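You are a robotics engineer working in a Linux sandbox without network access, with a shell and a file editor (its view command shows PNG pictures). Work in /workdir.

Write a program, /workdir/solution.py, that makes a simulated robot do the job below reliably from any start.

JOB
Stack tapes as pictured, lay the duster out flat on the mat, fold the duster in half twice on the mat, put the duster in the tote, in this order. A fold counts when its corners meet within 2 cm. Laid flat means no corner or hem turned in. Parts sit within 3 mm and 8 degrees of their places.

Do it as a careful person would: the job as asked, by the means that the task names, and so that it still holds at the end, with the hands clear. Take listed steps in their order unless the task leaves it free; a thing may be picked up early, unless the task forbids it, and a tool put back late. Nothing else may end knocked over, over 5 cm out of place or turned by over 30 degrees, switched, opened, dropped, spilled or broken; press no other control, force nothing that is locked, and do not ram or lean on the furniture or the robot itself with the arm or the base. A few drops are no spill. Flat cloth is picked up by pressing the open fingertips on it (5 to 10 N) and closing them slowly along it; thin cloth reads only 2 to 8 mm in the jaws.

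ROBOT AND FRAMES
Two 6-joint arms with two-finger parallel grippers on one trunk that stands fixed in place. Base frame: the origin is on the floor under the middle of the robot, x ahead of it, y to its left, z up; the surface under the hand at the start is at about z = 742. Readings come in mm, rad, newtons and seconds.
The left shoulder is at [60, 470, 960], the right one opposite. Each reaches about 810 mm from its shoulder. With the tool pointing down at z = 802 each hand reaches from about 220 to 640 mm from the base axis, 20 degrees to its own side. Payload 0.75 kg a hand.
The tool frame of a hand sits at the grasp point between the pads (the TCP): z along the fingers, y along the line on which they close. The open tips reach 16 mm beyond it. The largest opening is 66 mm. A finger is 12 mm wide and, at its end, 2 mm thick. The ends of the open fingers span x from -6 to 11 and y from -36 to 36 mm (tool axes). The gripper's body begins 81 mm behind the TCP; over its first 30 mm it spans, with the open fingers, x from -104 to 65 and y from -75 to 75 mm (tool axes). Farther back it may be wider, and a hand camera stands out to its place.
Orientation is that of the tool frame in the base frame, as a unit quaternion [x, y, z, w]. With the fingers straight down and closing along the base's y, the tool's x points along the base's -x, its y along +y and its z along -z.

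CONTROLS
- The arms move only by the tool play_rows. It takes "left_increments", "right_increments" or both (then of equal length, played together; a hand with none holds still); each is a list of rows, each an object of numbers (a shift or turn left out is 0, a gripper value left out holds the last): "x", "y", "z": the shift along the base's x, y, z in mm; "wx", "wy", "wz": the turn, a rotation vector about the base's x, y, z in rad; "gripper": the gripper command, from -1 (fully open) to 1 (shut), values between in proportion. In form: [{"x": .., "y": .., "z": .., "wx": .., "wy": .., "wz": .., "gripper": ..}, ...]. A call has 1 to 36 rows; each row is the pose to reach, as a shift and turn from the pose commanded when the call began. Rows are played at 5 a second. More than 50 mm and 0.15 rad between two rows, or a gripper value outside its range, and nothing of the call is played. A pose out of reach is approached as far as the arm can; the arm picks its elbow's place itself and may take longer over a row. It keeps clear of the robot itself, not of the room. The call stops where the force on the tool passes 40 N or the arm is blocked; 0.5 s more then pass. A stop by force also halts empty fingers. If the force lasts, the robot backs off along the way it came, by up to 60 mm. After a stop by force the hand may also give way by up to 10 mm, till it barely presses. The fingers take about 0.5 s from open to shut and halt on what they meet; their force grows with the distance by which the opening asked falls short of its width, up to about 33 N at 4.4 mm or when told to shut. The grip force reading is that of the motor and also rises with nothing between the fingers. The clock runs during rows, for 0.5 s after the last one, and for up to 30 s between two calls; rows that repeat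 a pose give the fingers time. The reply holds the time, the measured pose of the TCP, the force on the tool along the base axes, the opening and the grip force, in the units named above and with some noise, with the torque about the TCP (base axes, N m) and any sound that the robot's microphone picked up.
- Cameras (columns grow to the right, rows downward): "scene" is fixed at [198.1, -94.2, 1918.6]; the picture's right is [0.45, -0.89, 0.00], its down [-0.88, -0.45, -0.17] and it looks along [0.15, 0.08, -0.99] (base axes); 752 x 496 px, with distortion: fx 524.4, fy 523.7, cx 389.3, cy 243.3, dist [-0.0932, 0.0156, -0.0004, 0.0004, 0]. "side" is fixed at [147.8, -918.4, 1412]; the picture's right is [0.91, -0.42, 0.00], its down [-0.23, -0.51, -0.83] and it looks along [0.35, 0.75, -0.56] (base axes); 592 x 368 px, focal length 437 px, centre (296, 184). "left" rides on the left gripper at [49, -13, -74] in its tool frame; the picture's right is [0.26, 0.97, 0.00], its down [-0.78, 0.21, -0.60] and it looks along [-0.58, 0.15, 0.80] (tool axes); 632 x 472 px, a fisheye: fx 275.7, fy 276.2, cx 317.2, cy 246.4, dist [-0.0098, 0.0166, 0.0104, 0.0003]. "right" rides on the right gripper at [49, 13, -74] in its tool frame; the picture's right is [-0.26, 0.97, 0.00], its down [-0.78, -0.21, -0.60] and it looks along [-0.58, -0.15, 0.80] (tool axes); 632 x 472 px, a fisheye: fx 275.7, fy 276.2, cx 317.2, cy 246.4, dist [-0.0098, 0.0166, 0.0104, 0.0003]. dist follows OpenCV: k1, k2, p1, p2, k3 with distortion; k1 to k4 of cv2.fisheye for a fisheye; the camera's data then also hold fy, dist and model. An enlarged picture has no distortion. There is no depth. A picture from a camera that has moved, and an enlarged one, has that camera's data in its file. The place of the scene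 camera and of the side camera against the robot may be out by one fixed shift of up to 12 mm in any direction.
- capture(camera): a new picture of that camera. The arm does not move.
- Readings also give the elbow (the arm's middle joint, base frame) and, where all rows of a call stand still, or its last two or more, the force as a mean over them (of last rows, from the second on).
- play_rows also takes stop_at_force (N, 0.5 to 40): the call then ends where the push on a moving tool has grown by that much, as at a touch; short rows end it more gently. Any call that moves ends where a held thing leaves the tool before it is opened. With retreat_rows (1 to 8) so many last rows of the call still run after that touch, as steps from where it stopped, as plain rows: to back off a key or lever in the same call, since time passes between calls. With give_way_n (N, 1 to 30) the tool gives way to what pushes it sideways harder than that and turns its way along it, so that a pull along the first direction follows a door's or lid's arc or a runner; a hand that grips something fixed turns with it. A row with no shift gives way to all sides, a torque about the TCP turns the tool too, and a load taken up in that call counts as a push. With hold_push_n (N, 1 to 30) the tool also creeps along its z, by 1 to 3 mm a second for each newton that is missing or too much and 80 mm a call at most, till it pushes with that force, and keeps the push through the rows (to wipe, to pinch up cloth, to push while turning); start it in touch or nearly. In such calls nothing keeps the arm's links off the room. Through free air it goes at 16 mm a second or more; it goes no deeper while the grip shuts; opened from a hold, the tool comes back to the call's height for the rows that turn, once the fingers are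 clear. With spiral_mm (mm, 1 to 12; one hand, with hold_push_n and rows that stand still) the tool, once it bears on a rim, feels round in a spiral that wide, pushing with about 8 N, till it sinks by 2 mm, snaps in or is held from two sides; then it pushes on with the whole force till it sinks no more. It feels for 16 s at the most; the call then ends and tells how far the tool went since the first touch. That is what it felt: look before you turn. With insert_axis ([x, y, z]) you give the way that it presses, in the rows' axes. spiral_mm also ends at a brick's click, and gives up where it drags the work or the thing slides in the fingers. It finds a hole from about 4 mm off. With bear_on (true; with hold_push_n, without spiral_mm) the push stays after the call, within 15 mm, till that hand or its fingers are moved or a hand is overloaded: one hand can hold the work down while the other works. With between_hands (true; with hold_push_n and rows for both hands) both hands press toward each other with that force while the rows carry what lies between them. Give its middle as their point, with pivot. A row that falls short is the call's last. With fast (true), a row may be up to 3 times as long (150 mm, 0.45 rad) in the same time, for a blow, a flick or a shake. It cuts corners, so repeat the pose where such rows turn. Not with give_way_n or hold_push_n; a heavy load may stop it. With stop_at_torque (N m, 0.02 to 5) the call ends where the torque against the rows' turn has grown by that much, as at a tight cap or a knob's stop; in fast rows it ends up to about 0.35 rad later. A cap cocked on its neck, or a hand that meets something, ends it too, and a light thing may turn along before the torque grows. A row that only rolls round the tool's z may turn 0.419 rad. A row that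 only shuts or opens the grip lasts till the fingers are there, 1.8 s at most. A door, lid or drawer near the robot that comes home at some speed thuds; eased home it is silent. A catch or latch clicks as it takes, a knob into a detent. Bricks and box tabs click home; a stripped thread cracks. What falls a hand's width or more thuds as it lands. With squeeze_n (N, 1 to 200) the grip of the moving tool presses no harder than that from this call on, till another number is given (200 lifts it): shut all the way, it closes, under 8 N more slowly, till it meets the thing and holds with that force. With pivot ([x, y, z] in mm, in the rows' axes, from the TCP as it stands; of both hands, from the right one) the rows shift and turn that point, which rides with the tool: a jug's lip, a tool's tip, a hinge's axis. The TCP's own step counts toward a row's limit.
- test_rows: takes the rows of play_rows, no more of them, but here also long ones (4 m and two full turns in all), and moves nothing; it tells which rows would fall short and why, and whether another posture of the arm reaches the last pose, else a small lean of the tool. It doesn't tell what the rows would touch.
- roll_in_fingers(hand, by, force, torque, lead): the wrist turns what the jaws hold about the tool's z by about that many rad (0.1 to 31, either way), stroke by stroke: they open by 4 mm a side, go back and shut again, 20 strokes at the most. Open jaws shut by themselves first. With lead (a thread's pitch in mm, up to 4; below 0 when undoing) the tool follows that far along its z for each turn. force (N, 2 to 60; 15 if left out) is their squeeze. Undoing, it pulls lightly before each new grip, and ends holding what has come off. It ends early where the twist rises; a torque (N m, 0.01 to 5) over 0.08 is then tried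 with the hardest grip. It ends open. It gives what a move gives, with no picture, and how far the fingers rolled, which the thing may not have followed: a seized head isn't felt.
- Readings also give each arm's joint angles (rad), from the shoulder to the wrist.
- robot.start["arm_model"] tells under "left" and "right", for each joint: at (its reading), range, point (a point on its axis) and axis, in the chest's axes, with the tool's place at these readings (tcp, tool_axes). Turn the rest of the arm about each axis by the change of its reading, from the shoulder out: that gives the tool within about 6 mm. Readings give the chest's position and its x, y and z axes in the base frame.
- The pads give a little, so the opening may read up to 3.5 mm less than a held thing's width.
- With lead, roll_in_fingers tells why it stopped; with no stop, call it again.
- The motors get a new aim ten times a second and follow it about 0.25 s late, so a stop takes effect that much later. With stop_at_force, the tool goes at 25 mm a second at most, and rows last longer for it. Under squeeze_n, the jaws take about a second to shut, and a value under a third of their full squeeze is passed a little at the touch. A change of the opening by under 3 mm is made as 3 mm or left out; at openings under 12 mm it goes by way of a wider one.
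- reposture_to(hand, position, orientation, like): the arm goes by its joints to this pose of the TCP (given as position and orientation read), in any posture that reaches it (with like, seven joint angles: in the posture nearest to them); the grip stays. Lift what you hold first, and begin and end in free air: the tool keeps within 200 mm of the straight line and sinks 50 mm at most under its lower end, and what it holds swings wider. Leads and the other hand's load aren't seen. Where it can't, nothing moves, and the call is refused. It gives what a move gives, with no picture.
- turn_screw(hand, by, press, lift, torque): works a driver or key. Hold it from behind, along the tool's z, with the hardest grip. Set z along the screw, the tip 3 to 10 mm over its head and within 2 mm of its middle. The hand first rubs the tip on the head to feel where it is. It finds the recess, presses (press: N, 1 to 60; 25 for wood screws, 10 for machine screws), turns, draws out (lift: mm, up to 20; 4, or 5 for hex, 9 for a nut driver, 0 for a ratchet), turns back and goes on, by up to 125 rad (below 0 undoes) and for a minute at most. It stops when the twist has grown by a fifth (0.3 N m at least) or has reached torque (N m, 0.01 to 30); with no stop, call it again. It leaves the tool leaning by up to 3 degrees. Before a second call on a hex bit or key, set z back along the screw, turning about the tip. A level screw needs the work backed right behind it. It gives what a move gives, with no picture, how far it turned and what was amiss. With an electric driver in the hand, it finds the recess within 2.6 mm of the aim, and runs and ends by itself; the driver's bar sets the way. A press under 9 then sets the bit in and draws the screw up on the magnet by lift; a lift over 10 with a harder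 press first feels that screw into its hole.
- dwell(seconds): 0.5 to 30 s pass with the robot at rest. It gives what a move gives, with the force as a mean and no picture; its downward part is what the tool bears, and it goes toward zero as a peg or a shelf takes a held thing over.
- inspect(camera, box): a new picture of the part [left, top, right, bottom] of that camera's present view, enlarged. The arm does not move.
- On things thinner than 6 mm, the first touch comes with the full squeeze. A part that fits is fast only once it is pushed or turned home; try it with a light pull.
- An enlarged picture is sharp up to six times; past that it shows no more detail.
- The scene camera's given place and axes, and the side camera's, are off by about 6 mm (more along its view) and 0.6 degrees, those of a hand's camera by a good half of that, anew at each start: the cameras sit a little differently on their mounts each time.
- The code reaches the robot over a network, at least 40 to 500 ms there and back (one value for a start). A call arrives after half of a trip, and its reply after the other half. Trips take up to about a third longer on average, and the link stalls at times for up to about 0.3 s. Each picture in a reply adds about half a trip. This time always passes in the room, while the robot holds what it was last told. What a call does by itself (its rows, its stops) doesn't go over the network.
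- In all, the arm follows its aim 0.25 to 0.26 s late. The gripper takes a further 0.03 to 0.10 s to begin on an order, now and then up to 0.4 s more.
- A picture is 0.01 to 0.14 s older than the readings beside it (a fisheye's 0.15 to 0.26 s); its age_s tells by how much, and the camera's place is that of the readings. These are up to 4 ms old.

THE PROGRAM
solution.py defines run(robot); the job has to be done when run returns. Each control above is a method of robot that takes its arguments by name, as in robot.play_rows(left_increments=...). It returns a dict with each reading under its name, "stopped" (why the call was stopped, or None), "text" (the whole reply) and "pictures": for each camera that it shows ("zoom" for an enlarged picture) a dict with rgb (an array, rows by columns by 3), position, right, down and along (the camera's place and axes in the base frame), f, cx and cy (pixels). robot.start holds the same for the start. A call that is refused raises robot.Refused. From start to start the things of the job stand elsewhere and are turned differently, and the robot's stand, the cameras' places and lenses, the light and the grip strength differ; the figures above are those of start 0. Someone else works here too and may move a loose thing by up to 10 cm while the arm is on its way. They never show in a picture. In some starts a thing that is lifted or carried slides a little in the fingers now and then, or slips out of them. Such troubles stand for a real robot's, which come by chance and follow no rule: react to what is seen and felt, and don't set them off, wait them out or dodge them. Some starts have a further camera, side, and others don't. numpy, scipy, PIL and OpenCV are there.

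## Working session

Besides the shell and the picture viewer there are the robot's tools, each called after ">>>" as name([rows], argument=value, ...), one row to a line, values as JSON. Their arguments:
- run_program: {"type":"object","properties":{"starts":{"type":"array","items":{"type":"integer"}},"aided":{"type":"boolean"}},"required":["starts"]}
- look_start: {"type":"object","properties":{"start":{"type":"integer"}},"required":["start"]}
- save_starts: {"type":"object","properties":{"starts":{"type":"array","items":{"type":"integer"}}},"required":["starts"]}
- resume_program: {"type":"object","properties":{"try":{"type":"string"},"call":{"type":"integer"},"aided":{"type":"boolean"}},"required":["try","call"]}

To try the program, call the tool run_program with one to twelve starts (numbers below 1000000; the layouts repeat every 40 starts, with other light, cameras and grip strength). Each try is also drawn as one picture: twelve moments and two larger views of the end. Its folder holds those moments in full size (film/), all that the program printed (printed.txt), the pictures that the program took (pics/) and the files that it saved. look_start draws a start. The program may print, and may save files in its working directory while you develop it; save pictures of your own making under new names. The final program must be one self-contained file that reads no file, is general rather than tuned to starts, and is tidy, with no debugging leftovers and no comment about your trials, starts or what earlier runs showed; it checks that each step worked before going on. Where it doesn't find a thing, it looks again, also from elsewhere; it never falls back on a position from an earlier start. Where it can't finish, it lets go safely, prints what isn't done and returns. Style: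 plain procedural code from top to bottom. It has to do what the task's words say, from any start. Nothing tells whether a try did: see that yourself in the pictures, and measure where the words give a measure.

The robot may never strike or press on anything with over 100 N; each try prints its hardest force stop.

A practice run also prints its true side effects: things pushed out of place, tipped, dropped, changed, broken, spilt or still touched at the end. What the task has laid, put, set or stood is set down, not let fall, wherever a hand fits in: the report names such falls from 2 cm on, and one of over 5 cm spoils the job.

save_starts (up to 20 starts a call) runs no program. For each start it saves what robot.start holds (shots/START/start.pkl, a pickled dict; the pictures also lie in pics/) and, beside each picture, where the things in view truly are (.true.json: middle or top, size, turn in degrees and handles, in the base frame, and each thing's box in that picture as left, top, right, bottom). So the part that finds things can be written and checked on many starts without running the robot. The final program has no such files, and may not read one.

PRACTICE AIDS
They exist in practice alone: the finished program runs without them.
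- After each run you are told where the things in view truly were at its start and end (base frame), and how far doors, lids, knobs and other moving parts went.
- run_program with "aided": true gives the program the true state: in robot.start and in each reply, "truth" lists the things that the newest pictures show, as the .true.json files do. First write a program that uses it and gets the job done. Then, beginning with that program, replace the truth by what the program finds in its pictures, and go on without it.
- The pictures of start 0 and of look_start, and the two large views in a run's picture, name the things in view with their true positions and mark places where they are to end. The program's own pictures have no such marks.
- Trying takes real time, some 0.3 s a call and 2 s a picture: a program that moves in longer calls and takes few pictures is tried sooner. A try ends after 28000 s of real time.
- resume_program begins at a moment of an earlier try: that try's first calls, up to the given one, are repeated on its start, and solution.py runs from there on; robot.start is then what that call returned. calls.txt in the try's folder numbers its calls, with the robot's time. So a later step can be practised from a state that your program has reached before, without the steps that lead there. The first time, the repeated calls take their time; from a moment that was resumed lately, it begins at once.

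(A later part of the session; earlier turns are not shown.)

```bash
cd /workdir && ls && cat mk.sh && wc -l src/*.py exp.py && cat src/a_head.py src/b_geom.py src/c_arm.py
```

```text
__pycache__
an1.py
an2.py
an3.py
an4.py
an5.py
an6.py
exp.py
lib0.py
mk.sh
mont.py
pics
runs
shots
solution.py
src
start0
tmp
viewc.py
vis0.py
#!/bin/bash
cd /workdir; cat src/[a-z]_*.py src/dev.py ${1:-exp.py} > solution.py; python3 -m py_compile solution.py; date
   30 src/a_head.py
  165 src/b_geom.py
  195 src/c_arm.py
  186 src/d_calib.py
   50 src/dev.py
  142 src/f_cloth.py
   24 exp.py
  792 total
"""Stack four tape rolls on the tote's peg, spread the duster, fold it twice and put it in the tote.

Lengths are mm, angles rad. A pose is a pair (position, rotation matrix). The mat is the common
reference: the scene camera and both arms are calibrated against its edges, and all places below
are in that frame unless they are called "read" (as the motors report them).
"""
import cv2
import numpy as np
from scipy.ndimage import gaussian_filter1d, map_coordinates
from scipy.optimize import least_squares
from scipy.spatial.transform import Rotation

HANDS = ("left", "right")
OTHER = {"left": "right", "right": "left"}
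SIDE = {"left": 1.0, "right": -1.0}
UP = np.array([0.0, 0.0, 1.0])

TABLE_Z, MAT_Z = 740.0, 742.0
MAT_HALF = np.array([180.0, 190.0])
UPPER_ARM, FOREARM, WRIST_TO_TCP = 305.9, 300.0, 199.7
OPENING = 66.0
TIP = np.array([5.0, 0.0, 16.0])        # midway between the fingertips, in the tool frame

state = {}


class Unfinished(Exception):
    """A step cannot be completed."""


# ---------------------------------------------------------------- geometry

def unit(v):
    v = np.asarray(v, float)
    return v / np.maximum(np.linalg.norm(v, axis=-1, keepdims=True), 1e-9)


def norm(v):
    return np.linalg.norm(v, axis=-1)


def turn(rotvec):
    return cv2.Rodrigues(np.asarray(rotvec, float))[0]


def turn_between(start, end):
    return Rotation.from_matrix(end @ start.T).as_rotvec()


def wrap(angle, period=2 * np.pi):
    return (angle + period / 2) % period - period / 2


def bearing(v):
    return np.arctan2(v[1], v[0])


def heading(yaw):
    return np.array([np.cos(yaw), np.sin(yaw)])


def across(v):
    """The plane vector turned a quarter turn to the left."""
    return np.array([-v[1], v[0]])


def at(xy, z):
    return np.array([xy[0], xy[1], z], float)


def tool(yaw, lean=0.0, toward=None):
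    """Fingers pointing down and closing across the bearing yaw, then leaned toward a bearing (yaw if none)."""
    upright = np.column_stack([at(-heading(yaw), 0), at(across(heading(yaw)), 0), -UP])
    return turn(at(-lean * across(heading(yaw if toward is None else toward)), 0)) @ upright


def yaw_of(rotation):
    """The yaw of a tool rotation once its lean is taken out."""
    axis = np.cross(rotation[:, 2], -UP)
    upright = turn(unit(axis) * np.arctan2(norm(axis), -rotation[2, 2])) @ rotation
    return bearing(-upright[:2, 0])


def tip_pose(point, rotation):
    """The tool pose that has its fingertips at point."""
    return np.asarray(point, float) - rotation @ TIP, rotation


def blend(start, end, share):
    return (start[0] + share * (end[0] - start[0]),
            turn(share * turn_between(start[1], end[1])) @ start[1])


# ---------------------------------------------------------------- cameras

def given_pose(pic):
    u, _, v = np.linalg.svd(np.column_stack([pic["right"], pic["down"], pic["along"]]))
    return np.array(pic["position"], float), u @ v


def project(pic, points, pose=None):
    """Pixels at which points appear."""
    place, axes = pose or pic["pose"]
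    x, y, z = ((np.atleast_2d(points) - place) @ axes).T
    if pic.get("model") == "fisheye":
        radius = np.maximum(np.hypot(x, y), 1e-9)
        angle = np.arctan2(radius, z)
        scale = angle * np.polyval(np.r_[pic["dist"][::-1], 1], angle ** 2) / radius
        x, y = x * scale, y * scale
    else:
        x, y = x / np.maximum(z, 1), y / np.maximum(z, 1)
        if "dist" in pic:
            k1, k2, p1, p2, k3 = pic["dist"]
            r2 = np.minimum(x * x + y * y, 2.0)
            scale = 1 + r2 * (k1 + r2 * (k2 + r2 * k3))
            x, y = (x * scale + 2 * p1 * x * y + p2 * (r2 + 2 * x * x),
                    y * scale + 2 * p2 * x * y + p1 * (r2 + 2 * y * y))
    return np.column_stack([pic["f"] * x + pic["cx"], pic.get("fy", pic["f"]) * y + pic["cy"]])


def sample(image, pixels):
    """Values of a one-channel image at pixels (..., 2); NaN outside it."""
    return map_coordinates(image, [pixels[..., 1], pixels[..., 0]], order=1, cval=np.nan)


def smooth(image, sigma):
    return cv2.GaussianBlur(image.astype(np.float32), (0, 0), sigma)


def plan_view(pic, middle, half, z, step):
    """The picture redrawn on the level z: rows run along x, columns along y, step mm a pixel.

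    Returns the colours (negative where the picture ends) and the place of pixel (0, 0)."""
    half = np.broadcast_to(half, 2)
    origin = np.asarray(middle, float)[:2] - half
    x, y = np.meshgrid(*[origin[i] + step * np.arange(int(2 * half[i] / step) + 1) for i in (0, 1)], indexing="ij")
    pixels = project(pic, np.column_stack([x.ravel(), y.ravel(), np.full(x.size, z)]))
    pixels = pixels.reshape(*x.shape, 2).astype(np.float32)
    colours = cv2.remap(pic["rgb"].astype(np.float32), pixels, None, cv2.INTER_LINEAR, borderValue=(-1, -1, -1))
    return colours, origin


def edge_normals(pic, points, tangents, outward, pose):
    """Pixels of points on an edge and the picture's unit normals there, pointing outward."""
    pixels = project(pic, points, pose)
    along = unit(project(pic, points + 0.1 * tangents, pose) - pixels)
    normals = np.column_stack([along[:, 1], -along[:, 0]])
    sense = np.sign(((project(pic, points + 0.1 * outward, pose) - pixels) * normals).sum(1))
    return pixels, normals * sense[:, None]


def strongest_steps(pixels, normals, width, strength):
    """Where, within width pixels along each normal, strength(lines of pixels) peaks, and how high."""
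    offsets = np.arange(-width - 3, width + 3.01, 0.5)
    score = np.nan_to_num(strength(pixels[:, None] + offsets[None, :, None] * normals[:, None]))
    best = np.clip(score.argmax(1), 1, score.shape[1] - 2)
    before, peak, after = (score[np.arange(len(best)), best + i] for i in (-1, 0, 1))
    shift = np.clip(0.5 * (before - after) / np.minimum(before - 2 * peak + after, -1e-6), -1, 1)
    return pixels + (offsets[6:-6][best] + 0.5 * shift)[:, None] * normals, peak


def rise(values):
    """The growth over one pixel along the lines that strongest_steps samples."""
    return values[:, 7:-5] - values[:, 5:-7]


def edge_misfit(pic, edge, pose):
    points, pixels, normals = edge
    return ((project(pic, points, pose) - pixels) * normals).sum(1)


def look(camera):
    """A new picture, with the camera's calibrated pose under "pose"."""
    pic = dict(state["robot"].capture(camera=camera)["pictures"][camera])
    if camera in HANDS:
        pic["given"], pic["read"] = given_pose(pic), read_pose(camera)
        pic["joints"] = joint_axes(camera, pic["read"])
        pic["pose"] = hand_camera_pose(pic, state["errors"][camera])
    else:
        pic["pose"] = state.get("scene_pose") or given_pose(pic)
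    return pic


def look_closely(middle, radius):
    """An enlarged scene picture of all that lies within radius of the point middle."""
    scene = state["scene"]
    ring = [middle + at(radius * heading(a), 0) for a in np.linspace(0, 2 * np.pi, 16)]
    pixels = project(scene, np.array(ring))
    size = scene["rgb"].shape[1::-1]
    box = np.r_[np.clip(pixels.min(0), 0, size), np.clip(pixels.max(0), 0, size)]
    pic = dict(state["robot"].inspect(camera="scene", box=[int(v) for v in box])["pictures"]["zoom"])
    pic["pose"] = state["scene_pose"]
    return pic


# ---------------------------------------------------------------- the arms

def read_pose(hand):
    reading = state["reading"]
    return (np.array(reading[hand + "_position"], float),
            Rotation.from_quat(reading[hand + "_orientation"]).as_matrix())


def grip_width(hand):
    return state["reading"][hand + "_grip_width"]


def upper_arm_angles(hand, pose):
    """Wrist place from the shoulder and the upper arm's angle over the level, elbow up."""
    wrist = pose[0] - WRIST_TO_TCP * pose[1][:, 2] - state["shoulder"][hand]
    span = norm(wrist)
    bend = np.arccos(np.clip((UPPER_ARM ** 2 + span ** 2 - FOREARM ** 2) / (2 * UPPER_ARM * span), -1, 1))
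    return wrist, np.arcsin(wrist[2] / span) + bend


def joint_axes(hand, pose):
    """A point on each joint's axis and the axis, from the shoulder out."""
    shoulder = state["shoulder"][hand]
    wrist, slope = upper_arm_angles(hand, pose)
    out = unit(wrist[:2])
    level = at(across(out), 0)
    elbow = UPPER_ARM * at(np.cos(slope) * out, np.sin(slope))
    forearm = unit(wrist - elbow)
    pitch = unit(np.cross(forearm, pose[1][:, 2]) + 0.01 * level)
    return [(shoulder, UP), (shoulder, level), (shoulder + elbow, level), (shoulder + wrist, forearm),
            (shoulder + wrist, pitch * np.sign(pitch @ level)), (shoulder + wrist, pose[1][:, 2])]


def arm_error(joints, errors):
    """The rigid move (rotation, shift) from where the hand is read to where it is.

    errors: six joint offsets, the turn and shift of the arm's foot, the shift and turn of the camera."""
    rotation, shift = np.eye(3), np.zeros(3)
    turns = [(point, axis * angle) for (point, axis), angle in zip(joints, errors[:6])]
    for point, rotvec in turns[::-1] + [(joints[0][0], errors[6:9])]:
        step = turn(rotvec)
        rotation, shift = step @ rotation, step @ (shift - point) + point
    return rotation, shift + errors[9:12]


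def mounted(pose, errors):
    return pose[0] + pose[1] @ errors[12:15], pose[1] @ turn(errors[15:18])


def hand_camera_pose(pic, errors):
    rotation, shift = arm_error(pic["joints"], errors)
    place, axes = mounted(pic["given"], errors)
    return rotation @ place + shift, rotation @ axes


def where(hand):
    """The hand's true pose."""
    pose = read_pose(hand)
    rotation, shift = arm_error(joint_axes(hand, pose), state["errors"][hand])
    return rotation @ pose[0] + shift, rotation @ pose[1]


def tip(hand):
    place, rotation = where(hand)
    return place + rotation @ TIP


def as_read(hand, pose):
    """What the motors read when the hand is truly at pose."""
    guess = pose
    for _ in range(2):
        rotation, shift = arm_error(joint_axes(hand, guess), state["errors"][hand])
        guess = rotation.T @ (pose[0] - shift), rotation.T @ pose[1]
    return guess


def in_reach(hand, pose, spare=0.0):
    wrist, slope = upper_arm_angles(hand, as_read(hand, pose))
    return 170 < norm(wrist[:2]) and norm(wrist) < 588 - spare and slope > 0.19


def outward(hand, point):
    """The bearing of point from the hand's shoulder."""
    return bearing(np.asarray(point)[:2] - state["shoulder"][hand][:2])


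def least_lean(hand, point, yaw, toward=None, most=0.8, spare=0.0):
    """The smallest lean with which the fingertips reach point, or None."""
    for lean in np.arange(0, most + 0.01, 0.04):
        if in_reach(hand, tip_pose(point, tool(yaw, lean, toward)), spare):
            return lean
    return None


def reaching(hand, point, yaw=None, lean=0.0):
    """The pose with the fingertips at point that leans outward by lean, or by as much more as it takes."""
    toward = outward(hand, point)
    yaw = toward if yaw is None else yaw
    needed = least_lean(hand, point, yaw, toward, 1.3, 4)
    return tip_pose(point, tool(yaw, max(lean, 1.3 if needed is None else needed), toward))


# ---------------------------------------------------------------- moving

def grip_value(width):
    return float(np.clip(1 - 2 * width / OPENING, -1, 1))


def play(paths, widths=None, **options):
    """Play the paths (hand: one true pose a row). widths: hand: opening, one for all rows or one a row."""
    paths = {hand: [as_read(hand, pose) for pose in path] for hand, path in paths.items()}
    count = len(next(iter(paths.values())))
    for first in range(0, count, 36):
        arguments = {}
        for hand, path in paths.items():
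            place, rotation = state["aim"][hand]
            rows = []
            for index, pose in list(enumerate(path))[first:first + 36]:
                step = np.r_[pose[0] - place, turn_between(rotation, pose[1])]
                rows.append(dict(zip(("x", "y", "z", "wx", "wy", "wz"), step.tolist())))
                if widths and hand in widths:
                    rows[-1]["gripper"] = grip_value(np.broadcast_to(widths[hand], count)[index])
            arguments[hand + "_increments"] = rows
        state["reading"] = state["robot"].play_rows(**arguments, **options)
        stopped = state["reading"]["stopped"]
        for hand, path in paths.items():
            state["aim"][hand] = read_pose(hand) if stopped or "hold_push_n" in options else path[first:first + 36][-1]
        if stopped:
            return False
    return True


def aimed(hand):
    """The true pose that the hand was last sent to."""
    pose = state["aim"][hand]
    rotation, shift = arm_error(joint_axes(hand, pose), state["errors"][hand])
    return rotation @ pose[0] + shift, rotation @ pose[1]


def move(routes, step=35.0, rest=0, widths=None, **options):
    """Take the hands through their poses (hand: list of poses) together, step mm a row at most."""
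    paths = {hand: [aimed(hand)] for hand in routes}
    for leg in range(max(len(route) for route in routes.values())):
        ends = {hand: (paths[hand][-1], route[min(leg, len(route) - 1)]) for hand, route in routes.items()}
        count = int(max(max(norm(b[0] - a[0]) / step, norm(turn_between(a[1], b[1])) / 0.12)
                        for a, b in ends.values())) + 1
        for hand, (a, b) in ends.items():
            paths[hand] += [blend(a, b, (k + 1) / count) for k in range(count)]
    return play({hand: path[1:] + path[-1:] * rest for hand, path in paths.items()}, widths, **options)


def trust_reading(hand, share=1.0):
    """Take the hand's present lag behind its command as lasting, so that the next move makes up for it."""
    state["aim"][hand] = blend(state["aim"][hand], read_pose(hand), share)


def settle(poses, tolerance=1.5, height_tolerance=4.0, tries=4):
    """Correct the hands (hand: pose) until friction leaves them close to these poses."""
    for _ in range(tries):
        off = {hand: where(hand)[0] - pose[0] for hand, pose in poses.items()}
        late = [hand for hand in poses if norm(off[hand][:2]) > tolerance or abs(off[hand][2]) > height_tolerance]
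        if not late:
            break
        for hand in late:
            trust_reading(hand)
        move({hand: [poses[hand]] for hand in late}, rest=1)


def set_grip(widths, rows=2, **options):
    return play({hand: [aimed(hand)] * rows for hand in widths}, widths, **options)


def raised(pose, height):
    return pose[0] + height * UP, pose[1]


def parked(hand):
    """A pose beside the work, out of the scene camera's way."""
    return np.array([300.0, 540.0 * SIDE[hand] - 40, 1000.0]), tool(0.0)


def park(hands=HANDS):
    routes = {}
    for hand in hands:
        place, rotation = aimed(hand)
        if norm(place - parked(hand)[0]) > 40:
            over = place + rotation @ TIP
            clear = reaching(hand, at(over, max(over[2], 890)), yaw_of(rotation))
            routes[hand] = [clear, parked(hand)]
    if routes:
        move(routes, step=45, widths={hand: OPENING for hand in routes})
        for hand in routes:
            trust_reading(hand, 0.7)
```

```bash
cd /workdir && cat src/d_calib.py
```

```text
# ---------------------------------------------------------------- the mat and the calibration

def on_mat(x, y):
    """The place x ahead of and y to the left of the mat's middle, along the mat's own edges."""
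    middle, yaw = state["mat"]
    return middle + x * heading(yaw) + y * across(heading(yaw))


def mat_outline(mat):
    """Points on the mat's rim, with the rim's direction and its outward normal."""
    middle, yaw = mat
    axes = np.array([heading(yaw), across(heading(yaw))])
    corners = middle + (MAT_HALF * [[-1, -1], [1, -1], [1, 1], [-1, 1]]) @ axes
    shares = np.linspace(0.03, 0.97, 24)
    points = np.array([at(a + s * (b - a), MAT_Z) for a, b in zip(corners, np.roll(corners, -1, 0)) for s in shares])
    tangents = np.repeat(unit(np.c_[np.roll(corners, -1, 0) - corners, np.zeros(4)]), len(shares), 0)
    return points, tangents, np.cross(tangents, UP)


def mat_edge(pic, pose, width, mat=None):
    """The mat's rim as the picture shows it: grey within, bright without."""
    dim, strong = smooth(pic["rgb"].min(2), 0.8), smooth(pic["rgb"].max(2), 0.8)
    white = np.percentile(dim, 88)

    def strength(lines):
        low, high = sample(dim, lines), sample(strong, lines)
        inside, outside = low[:, :-12], low[:, 12:]
        fits = (inside > 0.15 * white) & (inside < 0.68 * outside) & (outside > 0.45 * white)
        return rise(low) * (fits & (high[:, :-12] < 1.7 * inside))

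    points, tangents, normals = mat_outline(mat or state["mat"])
    pixels, normals = edge_normals(pic, points, tangents, normals, pose)
    pixels, height = strongest_steps(pixels, normals, width, strength)
    seen = height > 0.04 * white
    return points[seen], pixels[seen], normals[seen]


def find_mat(pic):
    """The mat's middle and yaw: the grey rectangle with bright table all round."""
    step = 4.0
    colours, origin = plan_view(pic, (500, 0), 700, MAT_Z, step)
    grey = np.log(np.maximum(colours.min(2), 0) + 15)
    inner, outer = (tuple(int(v) for v in (2 * MAT_HALF[::-1] + margin) / step) for margin in (0, 32))
    core = tuple(v - 8 for v in inner)
    centre = (grey.shape[1] - 1) / 2
    best = (-np.inf,)
    for yaw in np.radians(np.arange(-45, 46, 2)):
        warp = cv2.getRotationMatrix2D((centre, centre), -np.degrees(yaw), 1)
        turned = cv2.warpAffine(grey, warp, grey.shape[::-1], borderMode=cv2.BORDER_REPLICATE)
        sums = [cv2.boxFilter(turned, -1, size, normalize=False) for size in (core, inner, outer)]
        areas = [np.prod(size) for size in (core, inner, outer)]
        score = (sums[2] - sums[1]) / (areas[2] - areas[1]) - (sums[1] - sums[0]) / (areas[1] - areas[0])
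        row, column = np.unravel_index(score.argmax(), score.shape)
        if score.max() > best[0]:
            column, row = cv2.invertAffineTransform(warp) @ (column, row, 1)
            best = (score.max(), origin + step * np.array([row, column]), yaw)
    if best[0] < 0.25:
        return None
    values = np.r_[best[1], best[2]]
    for width in (8, 4):
        _, pixels, normals = edge = mat_edge(pic, pic["pose"], width, (values[:2], values[2]))
        local = (edge[0][:, :2] - values[:2]) @ np.array([heading(values[2]), across(heading(values[2]))]).T

        def misfit(v):
            places = v[:2] + local @ np.array([heading(v[2]), across(heading(v[2]))])
            return edge_misfit(pic, (np.c_[places, np.full(len(places), MAT_Z)], pixels, normals), pic["pose"])

        if len(pixels) < 40:
            return None
        values = least_squares(misfit, values, loss="soft_l1", x_scale=[1, 1, 0.005]).x
    return values[:2], values[2]


def calibrate_scene():
    """Find the mat, then set the scene camera's pose so that the mat's rim fits its enlarged picture."""
    for _ in range(3):
        state["scene"] = look("scene")
        state["mat"] = find_mat(state["scene"])
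        if state["mat"]:
            break
    else:
        raise Unfinished("the mat was not found")
    place, axes = state["scene_pose"] = state["scene"]["pose"]
    middle = at(state["mat"][0], MAT_Z)
    pic = look_closely(middle, 280)

    def posed(v):
        return middle + turn(v[3:]) @ (place - middle) + v[:3], turn(v[3:]) @ axes

    values = np.zeros(6)
    for width in (10, 4):
        edge = mat_edge(pic, posed(values), width)
        values = least_squares(lambda v: np.r_[edge_misfit(pic, edge, posed(v)), v[:3] / 20, v[3:] / 0.012],
                               values, loss="soft_l1", f_scale=0.5, x_scale=[1] * 3 + [0.002] * 3).x
    state["scene"]["pose"] = state["scene_pose"] = posed(values)


def finger_outline():
    """Points on the edges of the open fingers that the hand camera sees against the room (tool frame)."""
    points, tangents, normals = [], [], []
    for side in (-1, 1):
        edges = [((0, 33 * side, 16), (1, 0, 0), (0, -side, 0), np.linspace(2, 8, 6)),
                 ((0, 33 * side, 16), (-0.356, 0.097 * side, -1), (0, -side, 0), np.linspace(3, 28, 8)),
                 ((9.8, 34.9 * side, 16), (0.197, 0.448 * side, -1), (1, 0, 0), np.linspace(3, 25, 8))]
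        for start, tangent, normal, distances in edges:
            points += [np.add(start, np.multiply(tangent, d)) for d in distances]
            tangents += [tangent] * len(distances)
            normals += [normal] * len(distances)
    return np.array(points), np.array(tangents, float), np.array(normals, float)


def camera_in_tool(pic):
    place, rotation = pic["read"]
    return rotation.T @ (pic["given"][0] - place), rotation.T @ pic["given"][1]


def finger_edge(pics):
    """The fingers' edges in a hand's pictures, which tell how the camera sits on its mount."""
    pic = pics[-1]
    grey = smooth(np.sort([p["rgb"].mean(2) for p in pics], axis=0)[-2:].mean(0), 0.7)
    place, axes = camera_in_tool(pic)
    points, tangents, normals = finger_outline()
    shifts = np.mgrid[-12:12.1:1, -12:12.1:1, -12:12.1:2].reshape(3, -1).T @ axes.T
    seen = [sample(np.log(grey + 10), project(pic, ((points + side * normals)[None] - shifts[:, None]).reshape(-1, 3),
                                              (place, axes))) for side in (1.2, -1.2)]
    pose = place + shifts[np.nan_to_num(seen[0] - seen[1]).reshape(len(shifts), -1).mean(1).argmax()], axes
    pixels, normals = edge_normals(pic, points, tangents, normals, pose)
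    pixels, _ = strongest_steps(pixels, normals, 6, lambda lines: rise(sample(grey, lines)))
    return pic, (points, pixels, normals)


ERROR_SPREAD = np.array([0.012] * 3 + [0.035] * 3 + [0.008, 0.008, 0.015] + [15, 15, 4] + [4] * 3 + [0.006] * 3)


def fit_errors(hand, slack=0.5):
    """Fit the arm's errors to all that its camera has seen of the mat's rim and of the fingers."""
    def misfit(scaled):
        errors = scaled * ERROR_SPREAD
        parts = [edge_misfit(pic, pic["edge"], hand_camera_pose(pic, errors)) for pic in state["views"][hand]]
        if hand in state["fingers"]:
            pic, edge = state["fingers"][hand]
            parts.append(0.5 * edge_misfit(pic, edge, mounted(camera_in_tool(pic), errors)))
        misses = np.concatenate(parts)
        return np.r_[slack * np.sign(misses) * np.sqrt(np.log1p((misses / slack) ** 2)), 0.5 * scaled]

    state["errors"][hand] = ERROR_SPREAD * least_squares(misfit, state["errors"][hand] / ERROR_SPREAD, max_nfev=15).x


def calibrate_hand(hand):
    """Look at the mat from several poses and fit the arm's errors."""
    side = SIDE[hand]
    views = state["views"][hand]
    for x, y, height, twist, lean in ((-150, 150, 230, 0.0, 0.0), (-160, 130, 140, -0.9, 0.0), (-160, -20, 150, -0.3, 0.3),
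                                      (-60, 60, 190, 0.5, 0.45), (-40, 180, 130, 0.9, 0.0), (20, 150, 150, 0.0, 0.3)):
        point = at(on_mat(x, side * y), MAT_Z + height)
        yaw = outward(hand, point) - side * twist
        move({hand: [reaching(hand, point, yaw, lean)]}, step=45, rest=4, widths={hand: OPENING})
        trust_reading(hand, 0.3)
        views.append(look(hand))
    state["fingers"][hand] = finger_edge(views)
    for width in (45, 25, 10, 4):
        for pic in views:
            pic["edge"] = mat_edge(pic, hand_camera_pose(pic, state["errors"][hand]), width)
        fit_errors(hand, max(0.6, width / 6))
    misses = np.concatenate([edge_misfit(pic, pic["edge"], hand_camera_pose(pic, state["errors"][hand])) for pic in views])
    return (abs(misses) < 1.5).sum() > 150


def begin(robot):
    state.clear()
    start = robot.start
    state.update(robot=robot, reading=start, fingers={}, views={hand: [] for hand in HANDS},
                 errors={hand: np.zeros(18) for hand in HANDS},
                 shoulder={hand: np.add(start["chest position"], start["arm_model"][hand]["point"][1]) for hand in HANDS})
    state["aim"] = {hand: read_pose(hand) for hand in HANDS}


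def calibrate():
    park()
    calibrate_scene()
    for hand in HANDS:
        if not any(calibrate_hand(hand) for _ in range(2)):
            raise Unfinished("the %s hand could not be calibrated" % hand)
        park([hand])
```

```bash
cd /workdir && cat src/f_cloth.py src/dev.py exp.py viewc.py mont.py
```

```text
# ---------------------------------------------------------------- seeing the duster

def yellowness(colours):
    red, green, blue = np.moveaxis(colours, -1, 0)
    return (np.minimum(red, 1.15 * green) - blue) / (np.maximum(red, green) + 20)


def cloth_outline(pic, middle, half, z=MAT_Z + 2):
    """The outline of the largest yellow patch, anticlockwise with a point every mm, or None."""
    colours, origin = plan_view(pic, middle, half, z, 1.0)
    mask = (smooth(yellowness(colours), 0.8) > 0.3).astype(np.uint8)
    mask = cv2.morphologyEx(mask, cv2.MORPH_OPEN, np.ones((3, 3), np.uint8))
    contours = cv2.findContours(mask, cv2.RETR_EXTERNAL, cv2.CHAIN_APPROX_NONE)[0]
    if not contours or max(map(cv2.contourArea, contours)) < 6000:
        return None
    points = max(contours, key=cv2.contourArea)[:, 0, ::-1] + origin
    if cv2.contourArea(points.astype(np.float32), True) < 0:
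        points = points[::-1]
    points = gaussian_filter1d(points, 1.2, axis=0, mode="wrap")
    closed = np.vstack([points, points[:1]])
    run = np.r_[0, np.cumsum(norm(np.diff(closed, axis=0)))]
    return np.column_stack([np.interp(np.arange(0, run[-1], 1.0), run, closed[:, i]) for i in (0, 1)])


def see_duster():
    """Clear the view and return the duster's outline."""
    park()
    rough = cloth_outline(look("scene"), on_mat(0, 100), (260, 560))
    middle = (rough.min(0) + rough.max(0)) / 2
    radius = norm(rough - middle).max() + 25
    pic = look_closely(at(middle, MAT_Z), radius)
    outline = cloth_outline(pic, middle, radius)
    keep_pic('cloth', pic, outline=outline, corners=true_corners(), tag=DEV.get('tag'))  # DEV
    note('cloth', area(outline).round(), DEV['truth']['duster']['lies_open'], true_corners().round().tolist())  # DEV
    return outline


def area(outline):
    return np.float64(cv2.contourArea(outline.astype(np.float32)))


# ---------------------------------------------------------------- handling the duster

def pinch_rotation(hand, xy, yaw):
    """A rotation near yaw (or its reverse) with which both fingertips reach the table at xy, or None."""
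    ahead = outward(hand, xy)
    twist = wrap(yaw - ahead, np.pi)
    options = []
    for share in np.linspace(1, 0, 7):
        lean = least_lean(hand, at(xy, MAT_Z), ahead + share * twist, spare=6)
        if lean is not None:
            options.append((lean + 0.35 * (1 - share) * abs(twist), ahead + share * twist, lean))
    return tool(*min(options)[1:]) if options else None


def pinch(spots, width=30.0, push=6.0, clearance=70.0):
    """Pinch up the cloth at spots (hand: (xy, rotation)); the hands stay down."""
    move({hand: [reaching(hand, at(xy, MAT_Z + clearance + 60), yaw_of(rotation)), tip_pose(at(xy, MAT_Z + clearance), rotation)]
          for hand, (xy, rotation) in spots.items()}, widths={hand: width for hand in spots})
    for height in (34, 14, 3):
        for hand in spots:
            trust_reading(hand)
        move({hand: [tip_pose(at(xy - 2 * heading(outward(hand, xy)), MAT_Z + height), rotation)]
              for hand, (xy, rotation) in spots.items()}, step=12)
    for hand in spots: show(hand, 'near %s' % spots[hand][0])  # DEV
    play({hand: [aimed(hand)] * 6 for hand in spots}, hold_push_n=push)
    for hand in spots: show(hand, 'pressed')  # DEV
    steps = np.r_[np.arange(width - 5, 12, -5), 0]
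    play({hand: [aimed(hand)] * len(steps) for hand in spots}, {hand: steps for hand in spots}, hold_push_n=push)
    for hand in spots: show(hand, 'shut')  # DEV
    return {hand: tip(hand)[:2] for hand in spots}


def carry(routes, yaws, step=25.0, rest=0, leans=None):
    """Take the fingertips through points (hand: list), turning the hands evenly to yaws on the way."""
    poses = {}
    for hand, points in routes.items():
        start = yaw_of(aimed(hand)[1])
        shares = np.arange(1, len(points) + 1) / len(points)
        poses[hand] = [reaching(hand, point, start + share * wrap(yaws[hand] - start), (leans or {}).get(hand, 0) * share)
                       for point, share in zip(points, shares)]
    return move(poses, step, rest)


def line(start, end, count):
    return list(np.linspace(start, end, count + 1)[1:])


def let_go(hands, width=36.0):
    set_grip({hand: width for hand in hands}, 2)
    move({hand: [raised(aimed(hand), 70)] for hand in hands}, step=20)


def hang_and_trail(hand, xy, inward, start, end):
    """Lift the duster by one spot until it hangs free and trail it down from start to end."""
    rotation = pinch_rotation(hand, xy, bearing(inward))
    pinch({hand: (xy, rotation)})
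    yaw = outward(hand, end) + wrap(yaw_of(rotation) + bearing(start - end) - bearing(inward) - outward(hand, end))
    yaw = outward(hand, end) + np.clip(yaw - outward(hand, end), -1.8, 1.8)
    carry({hand: line(tip(hand), at(xy, MAT_Z + 400), 4) + line(at(xy, MAT_Z + 400), at(start, MAT_Z + 400), 4)}, {hand: yaw}, 35, 6)
    show(hand, 'hangs'); look('scene'); note(true_corners().round().tolist())  # DEV
    carry({hand: line(at(start, MAT_Z + 400), at(end, MAT_Z + 12), 8)}, {hand: yaw}, 25)
    show(hand, 'down')  # DEV
    let_go([hand])


def pull(hand):
    """The force across the arm's plane, where the joints' friction hardly shows."""
    force = np.array(state["reading"].get(hand + "_mean force", state["reading"][hand + "_wrist_force"]))
    return -SIDE[hand] * force[:2] @ across(heading(outward(hand, tip(hand))))


def spread(spots):
    """Lift the duster by two spots (hand: (xy, inward)), draw it taut and trail it down over the mat."""
    rotations = {hand: pinch_rotation(hand, xy, bearing(inward)) for hand, (xy, inward) in spots.items()}
    held = pinch({hand: (spots[hand][0], rotations[hand]) for hand in HANDS})
    span = norm(held["left"] - held["right"])
    swing = wrap(state["mat"][1] + np.pi / 2 - bearing(held["left"] - held["right"]))
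    yaws = {hand: yaw_of(rotations[hand]) + swing for hand in HANDS}
    side = np.clip(-state["mat"][0][1], -35, 35)
    middle, high = (held["left"] + held["right"]) / 2, at(on_mat(0, side), MAT_Z + 310)
    ends = lambda point, angle, span: {hand: point + at(SIDE[hand] * span / 2 * across(heading(state["mat"][1] - angle)), 0) for hand in HANDS}
    way = [ends(at(middle + s ** 2 * (high[:2] - middle), MAT_Z + 310 * min(1, 1.3 * s)), swing * (1 - s ** 2), span - 6) for s in np.linspace(0.15, 1, 7)]
    carry({hand: [w[hand] for w in way] for hand in HANDS}, yaws, 30, 3)
    for _ in range(20):
        note('span', round(span), round(norm(tip('left') - tip('right')), 1), 'pull', round(pull('left'), 1), round(pull('right'), 1), grip_width('left'), grip_width('right'))  # DEV
        if pull("left") + pull("right") > 4 or span > 390:
            break
        span += 12
        carry({hand: [point] for hand, point in ends(high, 0, span - 6).items()}, yaws, 30, 3)
    span = norm(tip("left") - tip("right")) - 2
    look('left'); look('right'); look('scene'); note(true_corners().round().tolist())  # DEV
    far = max(u for u in range(0, 200, 10) if all(least_lean(hand, point, yaws[hand], outward(hand, point), 1.2, 6) is not None
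                                                 for hand, point in ends(at(on_mat(u, side), MAT_Z + 290), 0, span).items()))
    start, end = at(on_mat(far, side), MAT_Z + 285), at(on_mat(-155, side), MAT_Z + 12)
    note('far', far)  # DEV
    carry({hand: [ends(p, 0, span)[hand] for p in line(high, start, 3)] for hand in HANDS}, yaws, 25, 6)
    carry({hand: [ends(p, 0, span)[hand] for p in line(start, end, 8)] for hand in HANDS}, yaws, 25, 1)
    for hand in HANDS: show(hand, 'down')  # DEV
    let_go(HANDS)


# ---------------------------------------------------------------- DEV ONLY
import time, pickle, sys, traceback, os
np.set_printoptions(suppress=True, linewidth=200, precision=1)
DEV = {'t0': time.time(), 'n': 0, 'truth': {}, 'log': None}
def note(*a):
    if DEV['log'] is None: DEV['log'] = open('notes.txt', 'w')
    print('[%d %.0fs %.0fr]' % (DEV['n'], state['reading'].get('time_s', 0), time.time() - DEV['t0']), *a, file=DEV['log'], flush=True)
class Spy:
    def __init__(s, r): s.r = r; s.start = r.start; s.Refused = r.Refused
    def __getattr__(s, n):
        f = getattr(s.r, n)
        def g(**k):
            DEV['n'] += 1
            r = f(**k)
            for t in r.get('truth') or []:
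                DEV['truth'][t['name'] + ('_box' if t['name'] == 'tote' and 'centre' in t else '')] = t
            if r.get('stopped'): note('stopped:', r['stopped'])
            extra = [l for l in r['text'].split('\n') if not l.startswith(('left', 'right', 'chest', 'time_s', 'taken', 'stopped')) and 'times; it' not in l]
            if extra: note('said:', ' | '.join(extra))
            return r
        return g
def show(hand, tag=''):
    r = state['reading']; p, R = where(hand); a = aimed(hand)
    note(tag, hand, 'tip', tip(hand), 'lag', p - a[0], np.degrees(turn_between(a[1], R)), 'F', r.get(hand + '_mean force', r[hand + '_wrist_force']), 'w', grip_width(hand), 'gf', r[hand + '_grip_force'])
def true_to_world(p):
    m = DEV['truth']['mat']; p = np.array(p, float)
    return at(on_mat(*(p[:2] - m['top'][:2])), p[2])
def true_corners():
    return np.array([true_to_world(p) for p in DEV['truth']['duster']['own_corners']])
def keep(name, obj):
    pickle.dump(obj, open(name + '.pkl', 'wb'))
def keep_pic(name, pic, **k):
    q = {a: b for a, b in pic.items() if a != 'rgb'}; q['png'] = cv2.imencode('.png', pic['rgb'])[1]
    keep('%03d_%s' % (DEV['n'], name), dict(pic=q, truth=dict(DEV['truth']), mat=state.get('mat'), **k))
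def keep_state(name='state'):
    st = {k: v for k, v in state.items() if k not in ('robot', 'reading', 'views', 'fingers')}
    st['views'] = {h: [{a: b for a, b in p.items() if a != 'rgb'} for p in state['views'][h]] for h in HANDS}
    st['fingers'] = {h: ({a: b for a, b in p.items() if a != 'rgb'}, e) for h, (p, e) in state['fingers'].items()}
    keep('%03d_%s' % (DEV['n'], name), (st, DEV['truth'], DEV['n']))
def load_state(robot, path):
    st, tr, n = pickle.load(open(path, 'rb')); state.update(st); state['robot'] = robot; state['reading'] = robot.start; DEV['truth'] = tr; DEV['n'] = n
def cal_report():
    note('mat', state['mat'][0], np.degrees(state['mat'][1]), 'true', DEV['truth'].get('mat', {}).get('top'), 'scene', state['scene_pose'][0] - given_pose(state['scene'])[0], np.degrees(turn_between(given_pose(state['scene'])[1], state['scene_pose'][1])))
    for h in HANDS:
        e = state['errors'][h]
        ms = [edge_misfit(p, p['edge'], hand_camera_pose(p, e)) for p in state['views'][h]]
        p, ed = state['fingers'][h]
        note(h, np.degrees(e[:9]), e[9:15], np.degrees(e[15:]), [(len(m), round(float(np.median(abs(m))), 2)) for m in ms], 'fing %.2f' % np.median(abs(edge_misfit(p, ed, mounted(camera_in_tool(p), e)))))


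def inward_at(o,i,r=25):
    n=len(o); return unit(unit(o[(i+r)%n]-o[i])+unit(o[(i-r)%n]-o[i])+0.3*across(unit(o[(i+r)%n]-o[(i-r)%n])))
def spot(o,i,inset=20):
    d=inward_at(o,i); return o[i]+inset*d,d
def lane():
    x=on_mat(-70,0)[0]
    y=min(y for y in range(-300,200,10) if least_lean('left',at((x,y),MAT_Z+400),0,outward('left',(x,y)),1.2,6) is not None and y>on_mat(0,-170)[1])
    return np.array([x,y]),np.array([x+40,y+450.])
def run(robot):
    robot=Spy(robot); begin(robot); calibrate(); keep_state()
    o=see_duster(); c=o.mean(0)
    ok=[i for i in range(0,len(o),3) if least_lean('left',at(o[i],MAT_Z),outward('left',o[i]),most=.4) is not None]
    i=max(ok,key=lambda i:norm(o[i]-c))
    s,e=lane(); note('lane',s,e)
    hang_and_trail('left',*spot(o,i),s,e); keep_state()
    o=see_duster(); i=norm(o-e).argmax()
    if pinch_rotation('left',spot(o,i)[0],0) is None: note('tip out of reach'); return
    hang_and_trail('left',*spot(o,i),s,e); keep_state()
    o=see_duster(); i=norm(o-(e+2*(e-s))).argmin()
    axis=unit(o[norm(o-o[i]).argmax()]-o[i]); d=norm(o-o[i])
    ok=[j for j in range(len(o)) if 215<d[j]<285 and pinch_rotation('right',o[j],0) is not None] 
    j=max(ok,key=lambda j:abs((o[j]-o[i])@across(axis)))
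    spread({'left':spot(o,i),'right':spot(o,j)}); keep_state()
    o=see_duster(); keep_state()
import sys,glob,pickle,cv2,numpy as np
import solution as s
from mont import mont
def load(f):
    d=pickle.load(open(f,'rb')); d['pic']['rgb']=cv2.imdecode(d['pic']['png'],1); return d
def draw(f,half=(230,300),step=1.3,mid=None):
    d=load(f); o=d.get('outline'); m=(o.min(0)+o.max(0))/2 if mid is None else mid
    im,org=s.plan_view(d['pic'],m,half,744,step); im=np.maximum(im,0); im=np.ascontiguousarray(np.clip(im*230/np.percentile(im,99),0,255).astype(np.uint8)[::-1,::-1,::-1])
    P=lambda p:(int(im.shape[1]-1-(p[1]-org[1])/step),int(im.shape[0]-1-(p[0]-org[0])/step))
    for k,c in enumerate(d.get('corners',[])): cv2.circle(im,P(c),3,(0,0,255),-1)
    for c in d.get('marks',[]): cv2.circle(im,P(c),6,(255,0,0),1)
    cv2.putText(im,f.split('/')[-2][4:]+' '+f.split('/')[-1][:3]+' '+str(d['truth'].get('duster',{}).get('lies_open',''))+' '+str(d.get('tag') or ''),(3,14),0,.45,(255,255,0),1)
    return im,P,d
if __name__=='__main__':
    cols=int(sys.argv[1]); h=int(sys.argv[2]); step=float(sys.argv[3])
    mont([draw(f,(h,h),step)[0] for f in sys.argv[4:]],'tmp/m.png',cols)
import sys, cv2, numpy as np, os
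def mont(files, out, cols=3, w=None):
    ims=[cv2.imread(f) if isinstance(f,str) else f for f in files]
    if w: ims=[cv2.resize(i,(w,int(i.shape[0]*w/i.shape[1])),interpolation=cv2.INTER_AREA) for i in ims]
    H=max(i.shape[0] for i in ims); W=max(i.shape[1] for i in ims)
    rows=(len(ims)+cols-1)//cols
    o=np.zeros((rows*H,cols*W,3),np.uint8)
    for k,i in enumerate(ims):
        i=i.copy()
        if isinstance(files[k],str): cv2.putText(i,os.path.basename(files[k])[:-4],(3,14),0,0.5,(255,255,0),1)
        o[k//cols*H:k//cols*H+i.shape[0],k%cols*W:k%cols*W+i.shape[1]]=i
    cv2.imwrite(out,o)
if __name__=='__main__':
    mont(sys.argv[4:],sys.argv[1],int(sys.argv[2]),int(sys.argv[3]) or None)
```

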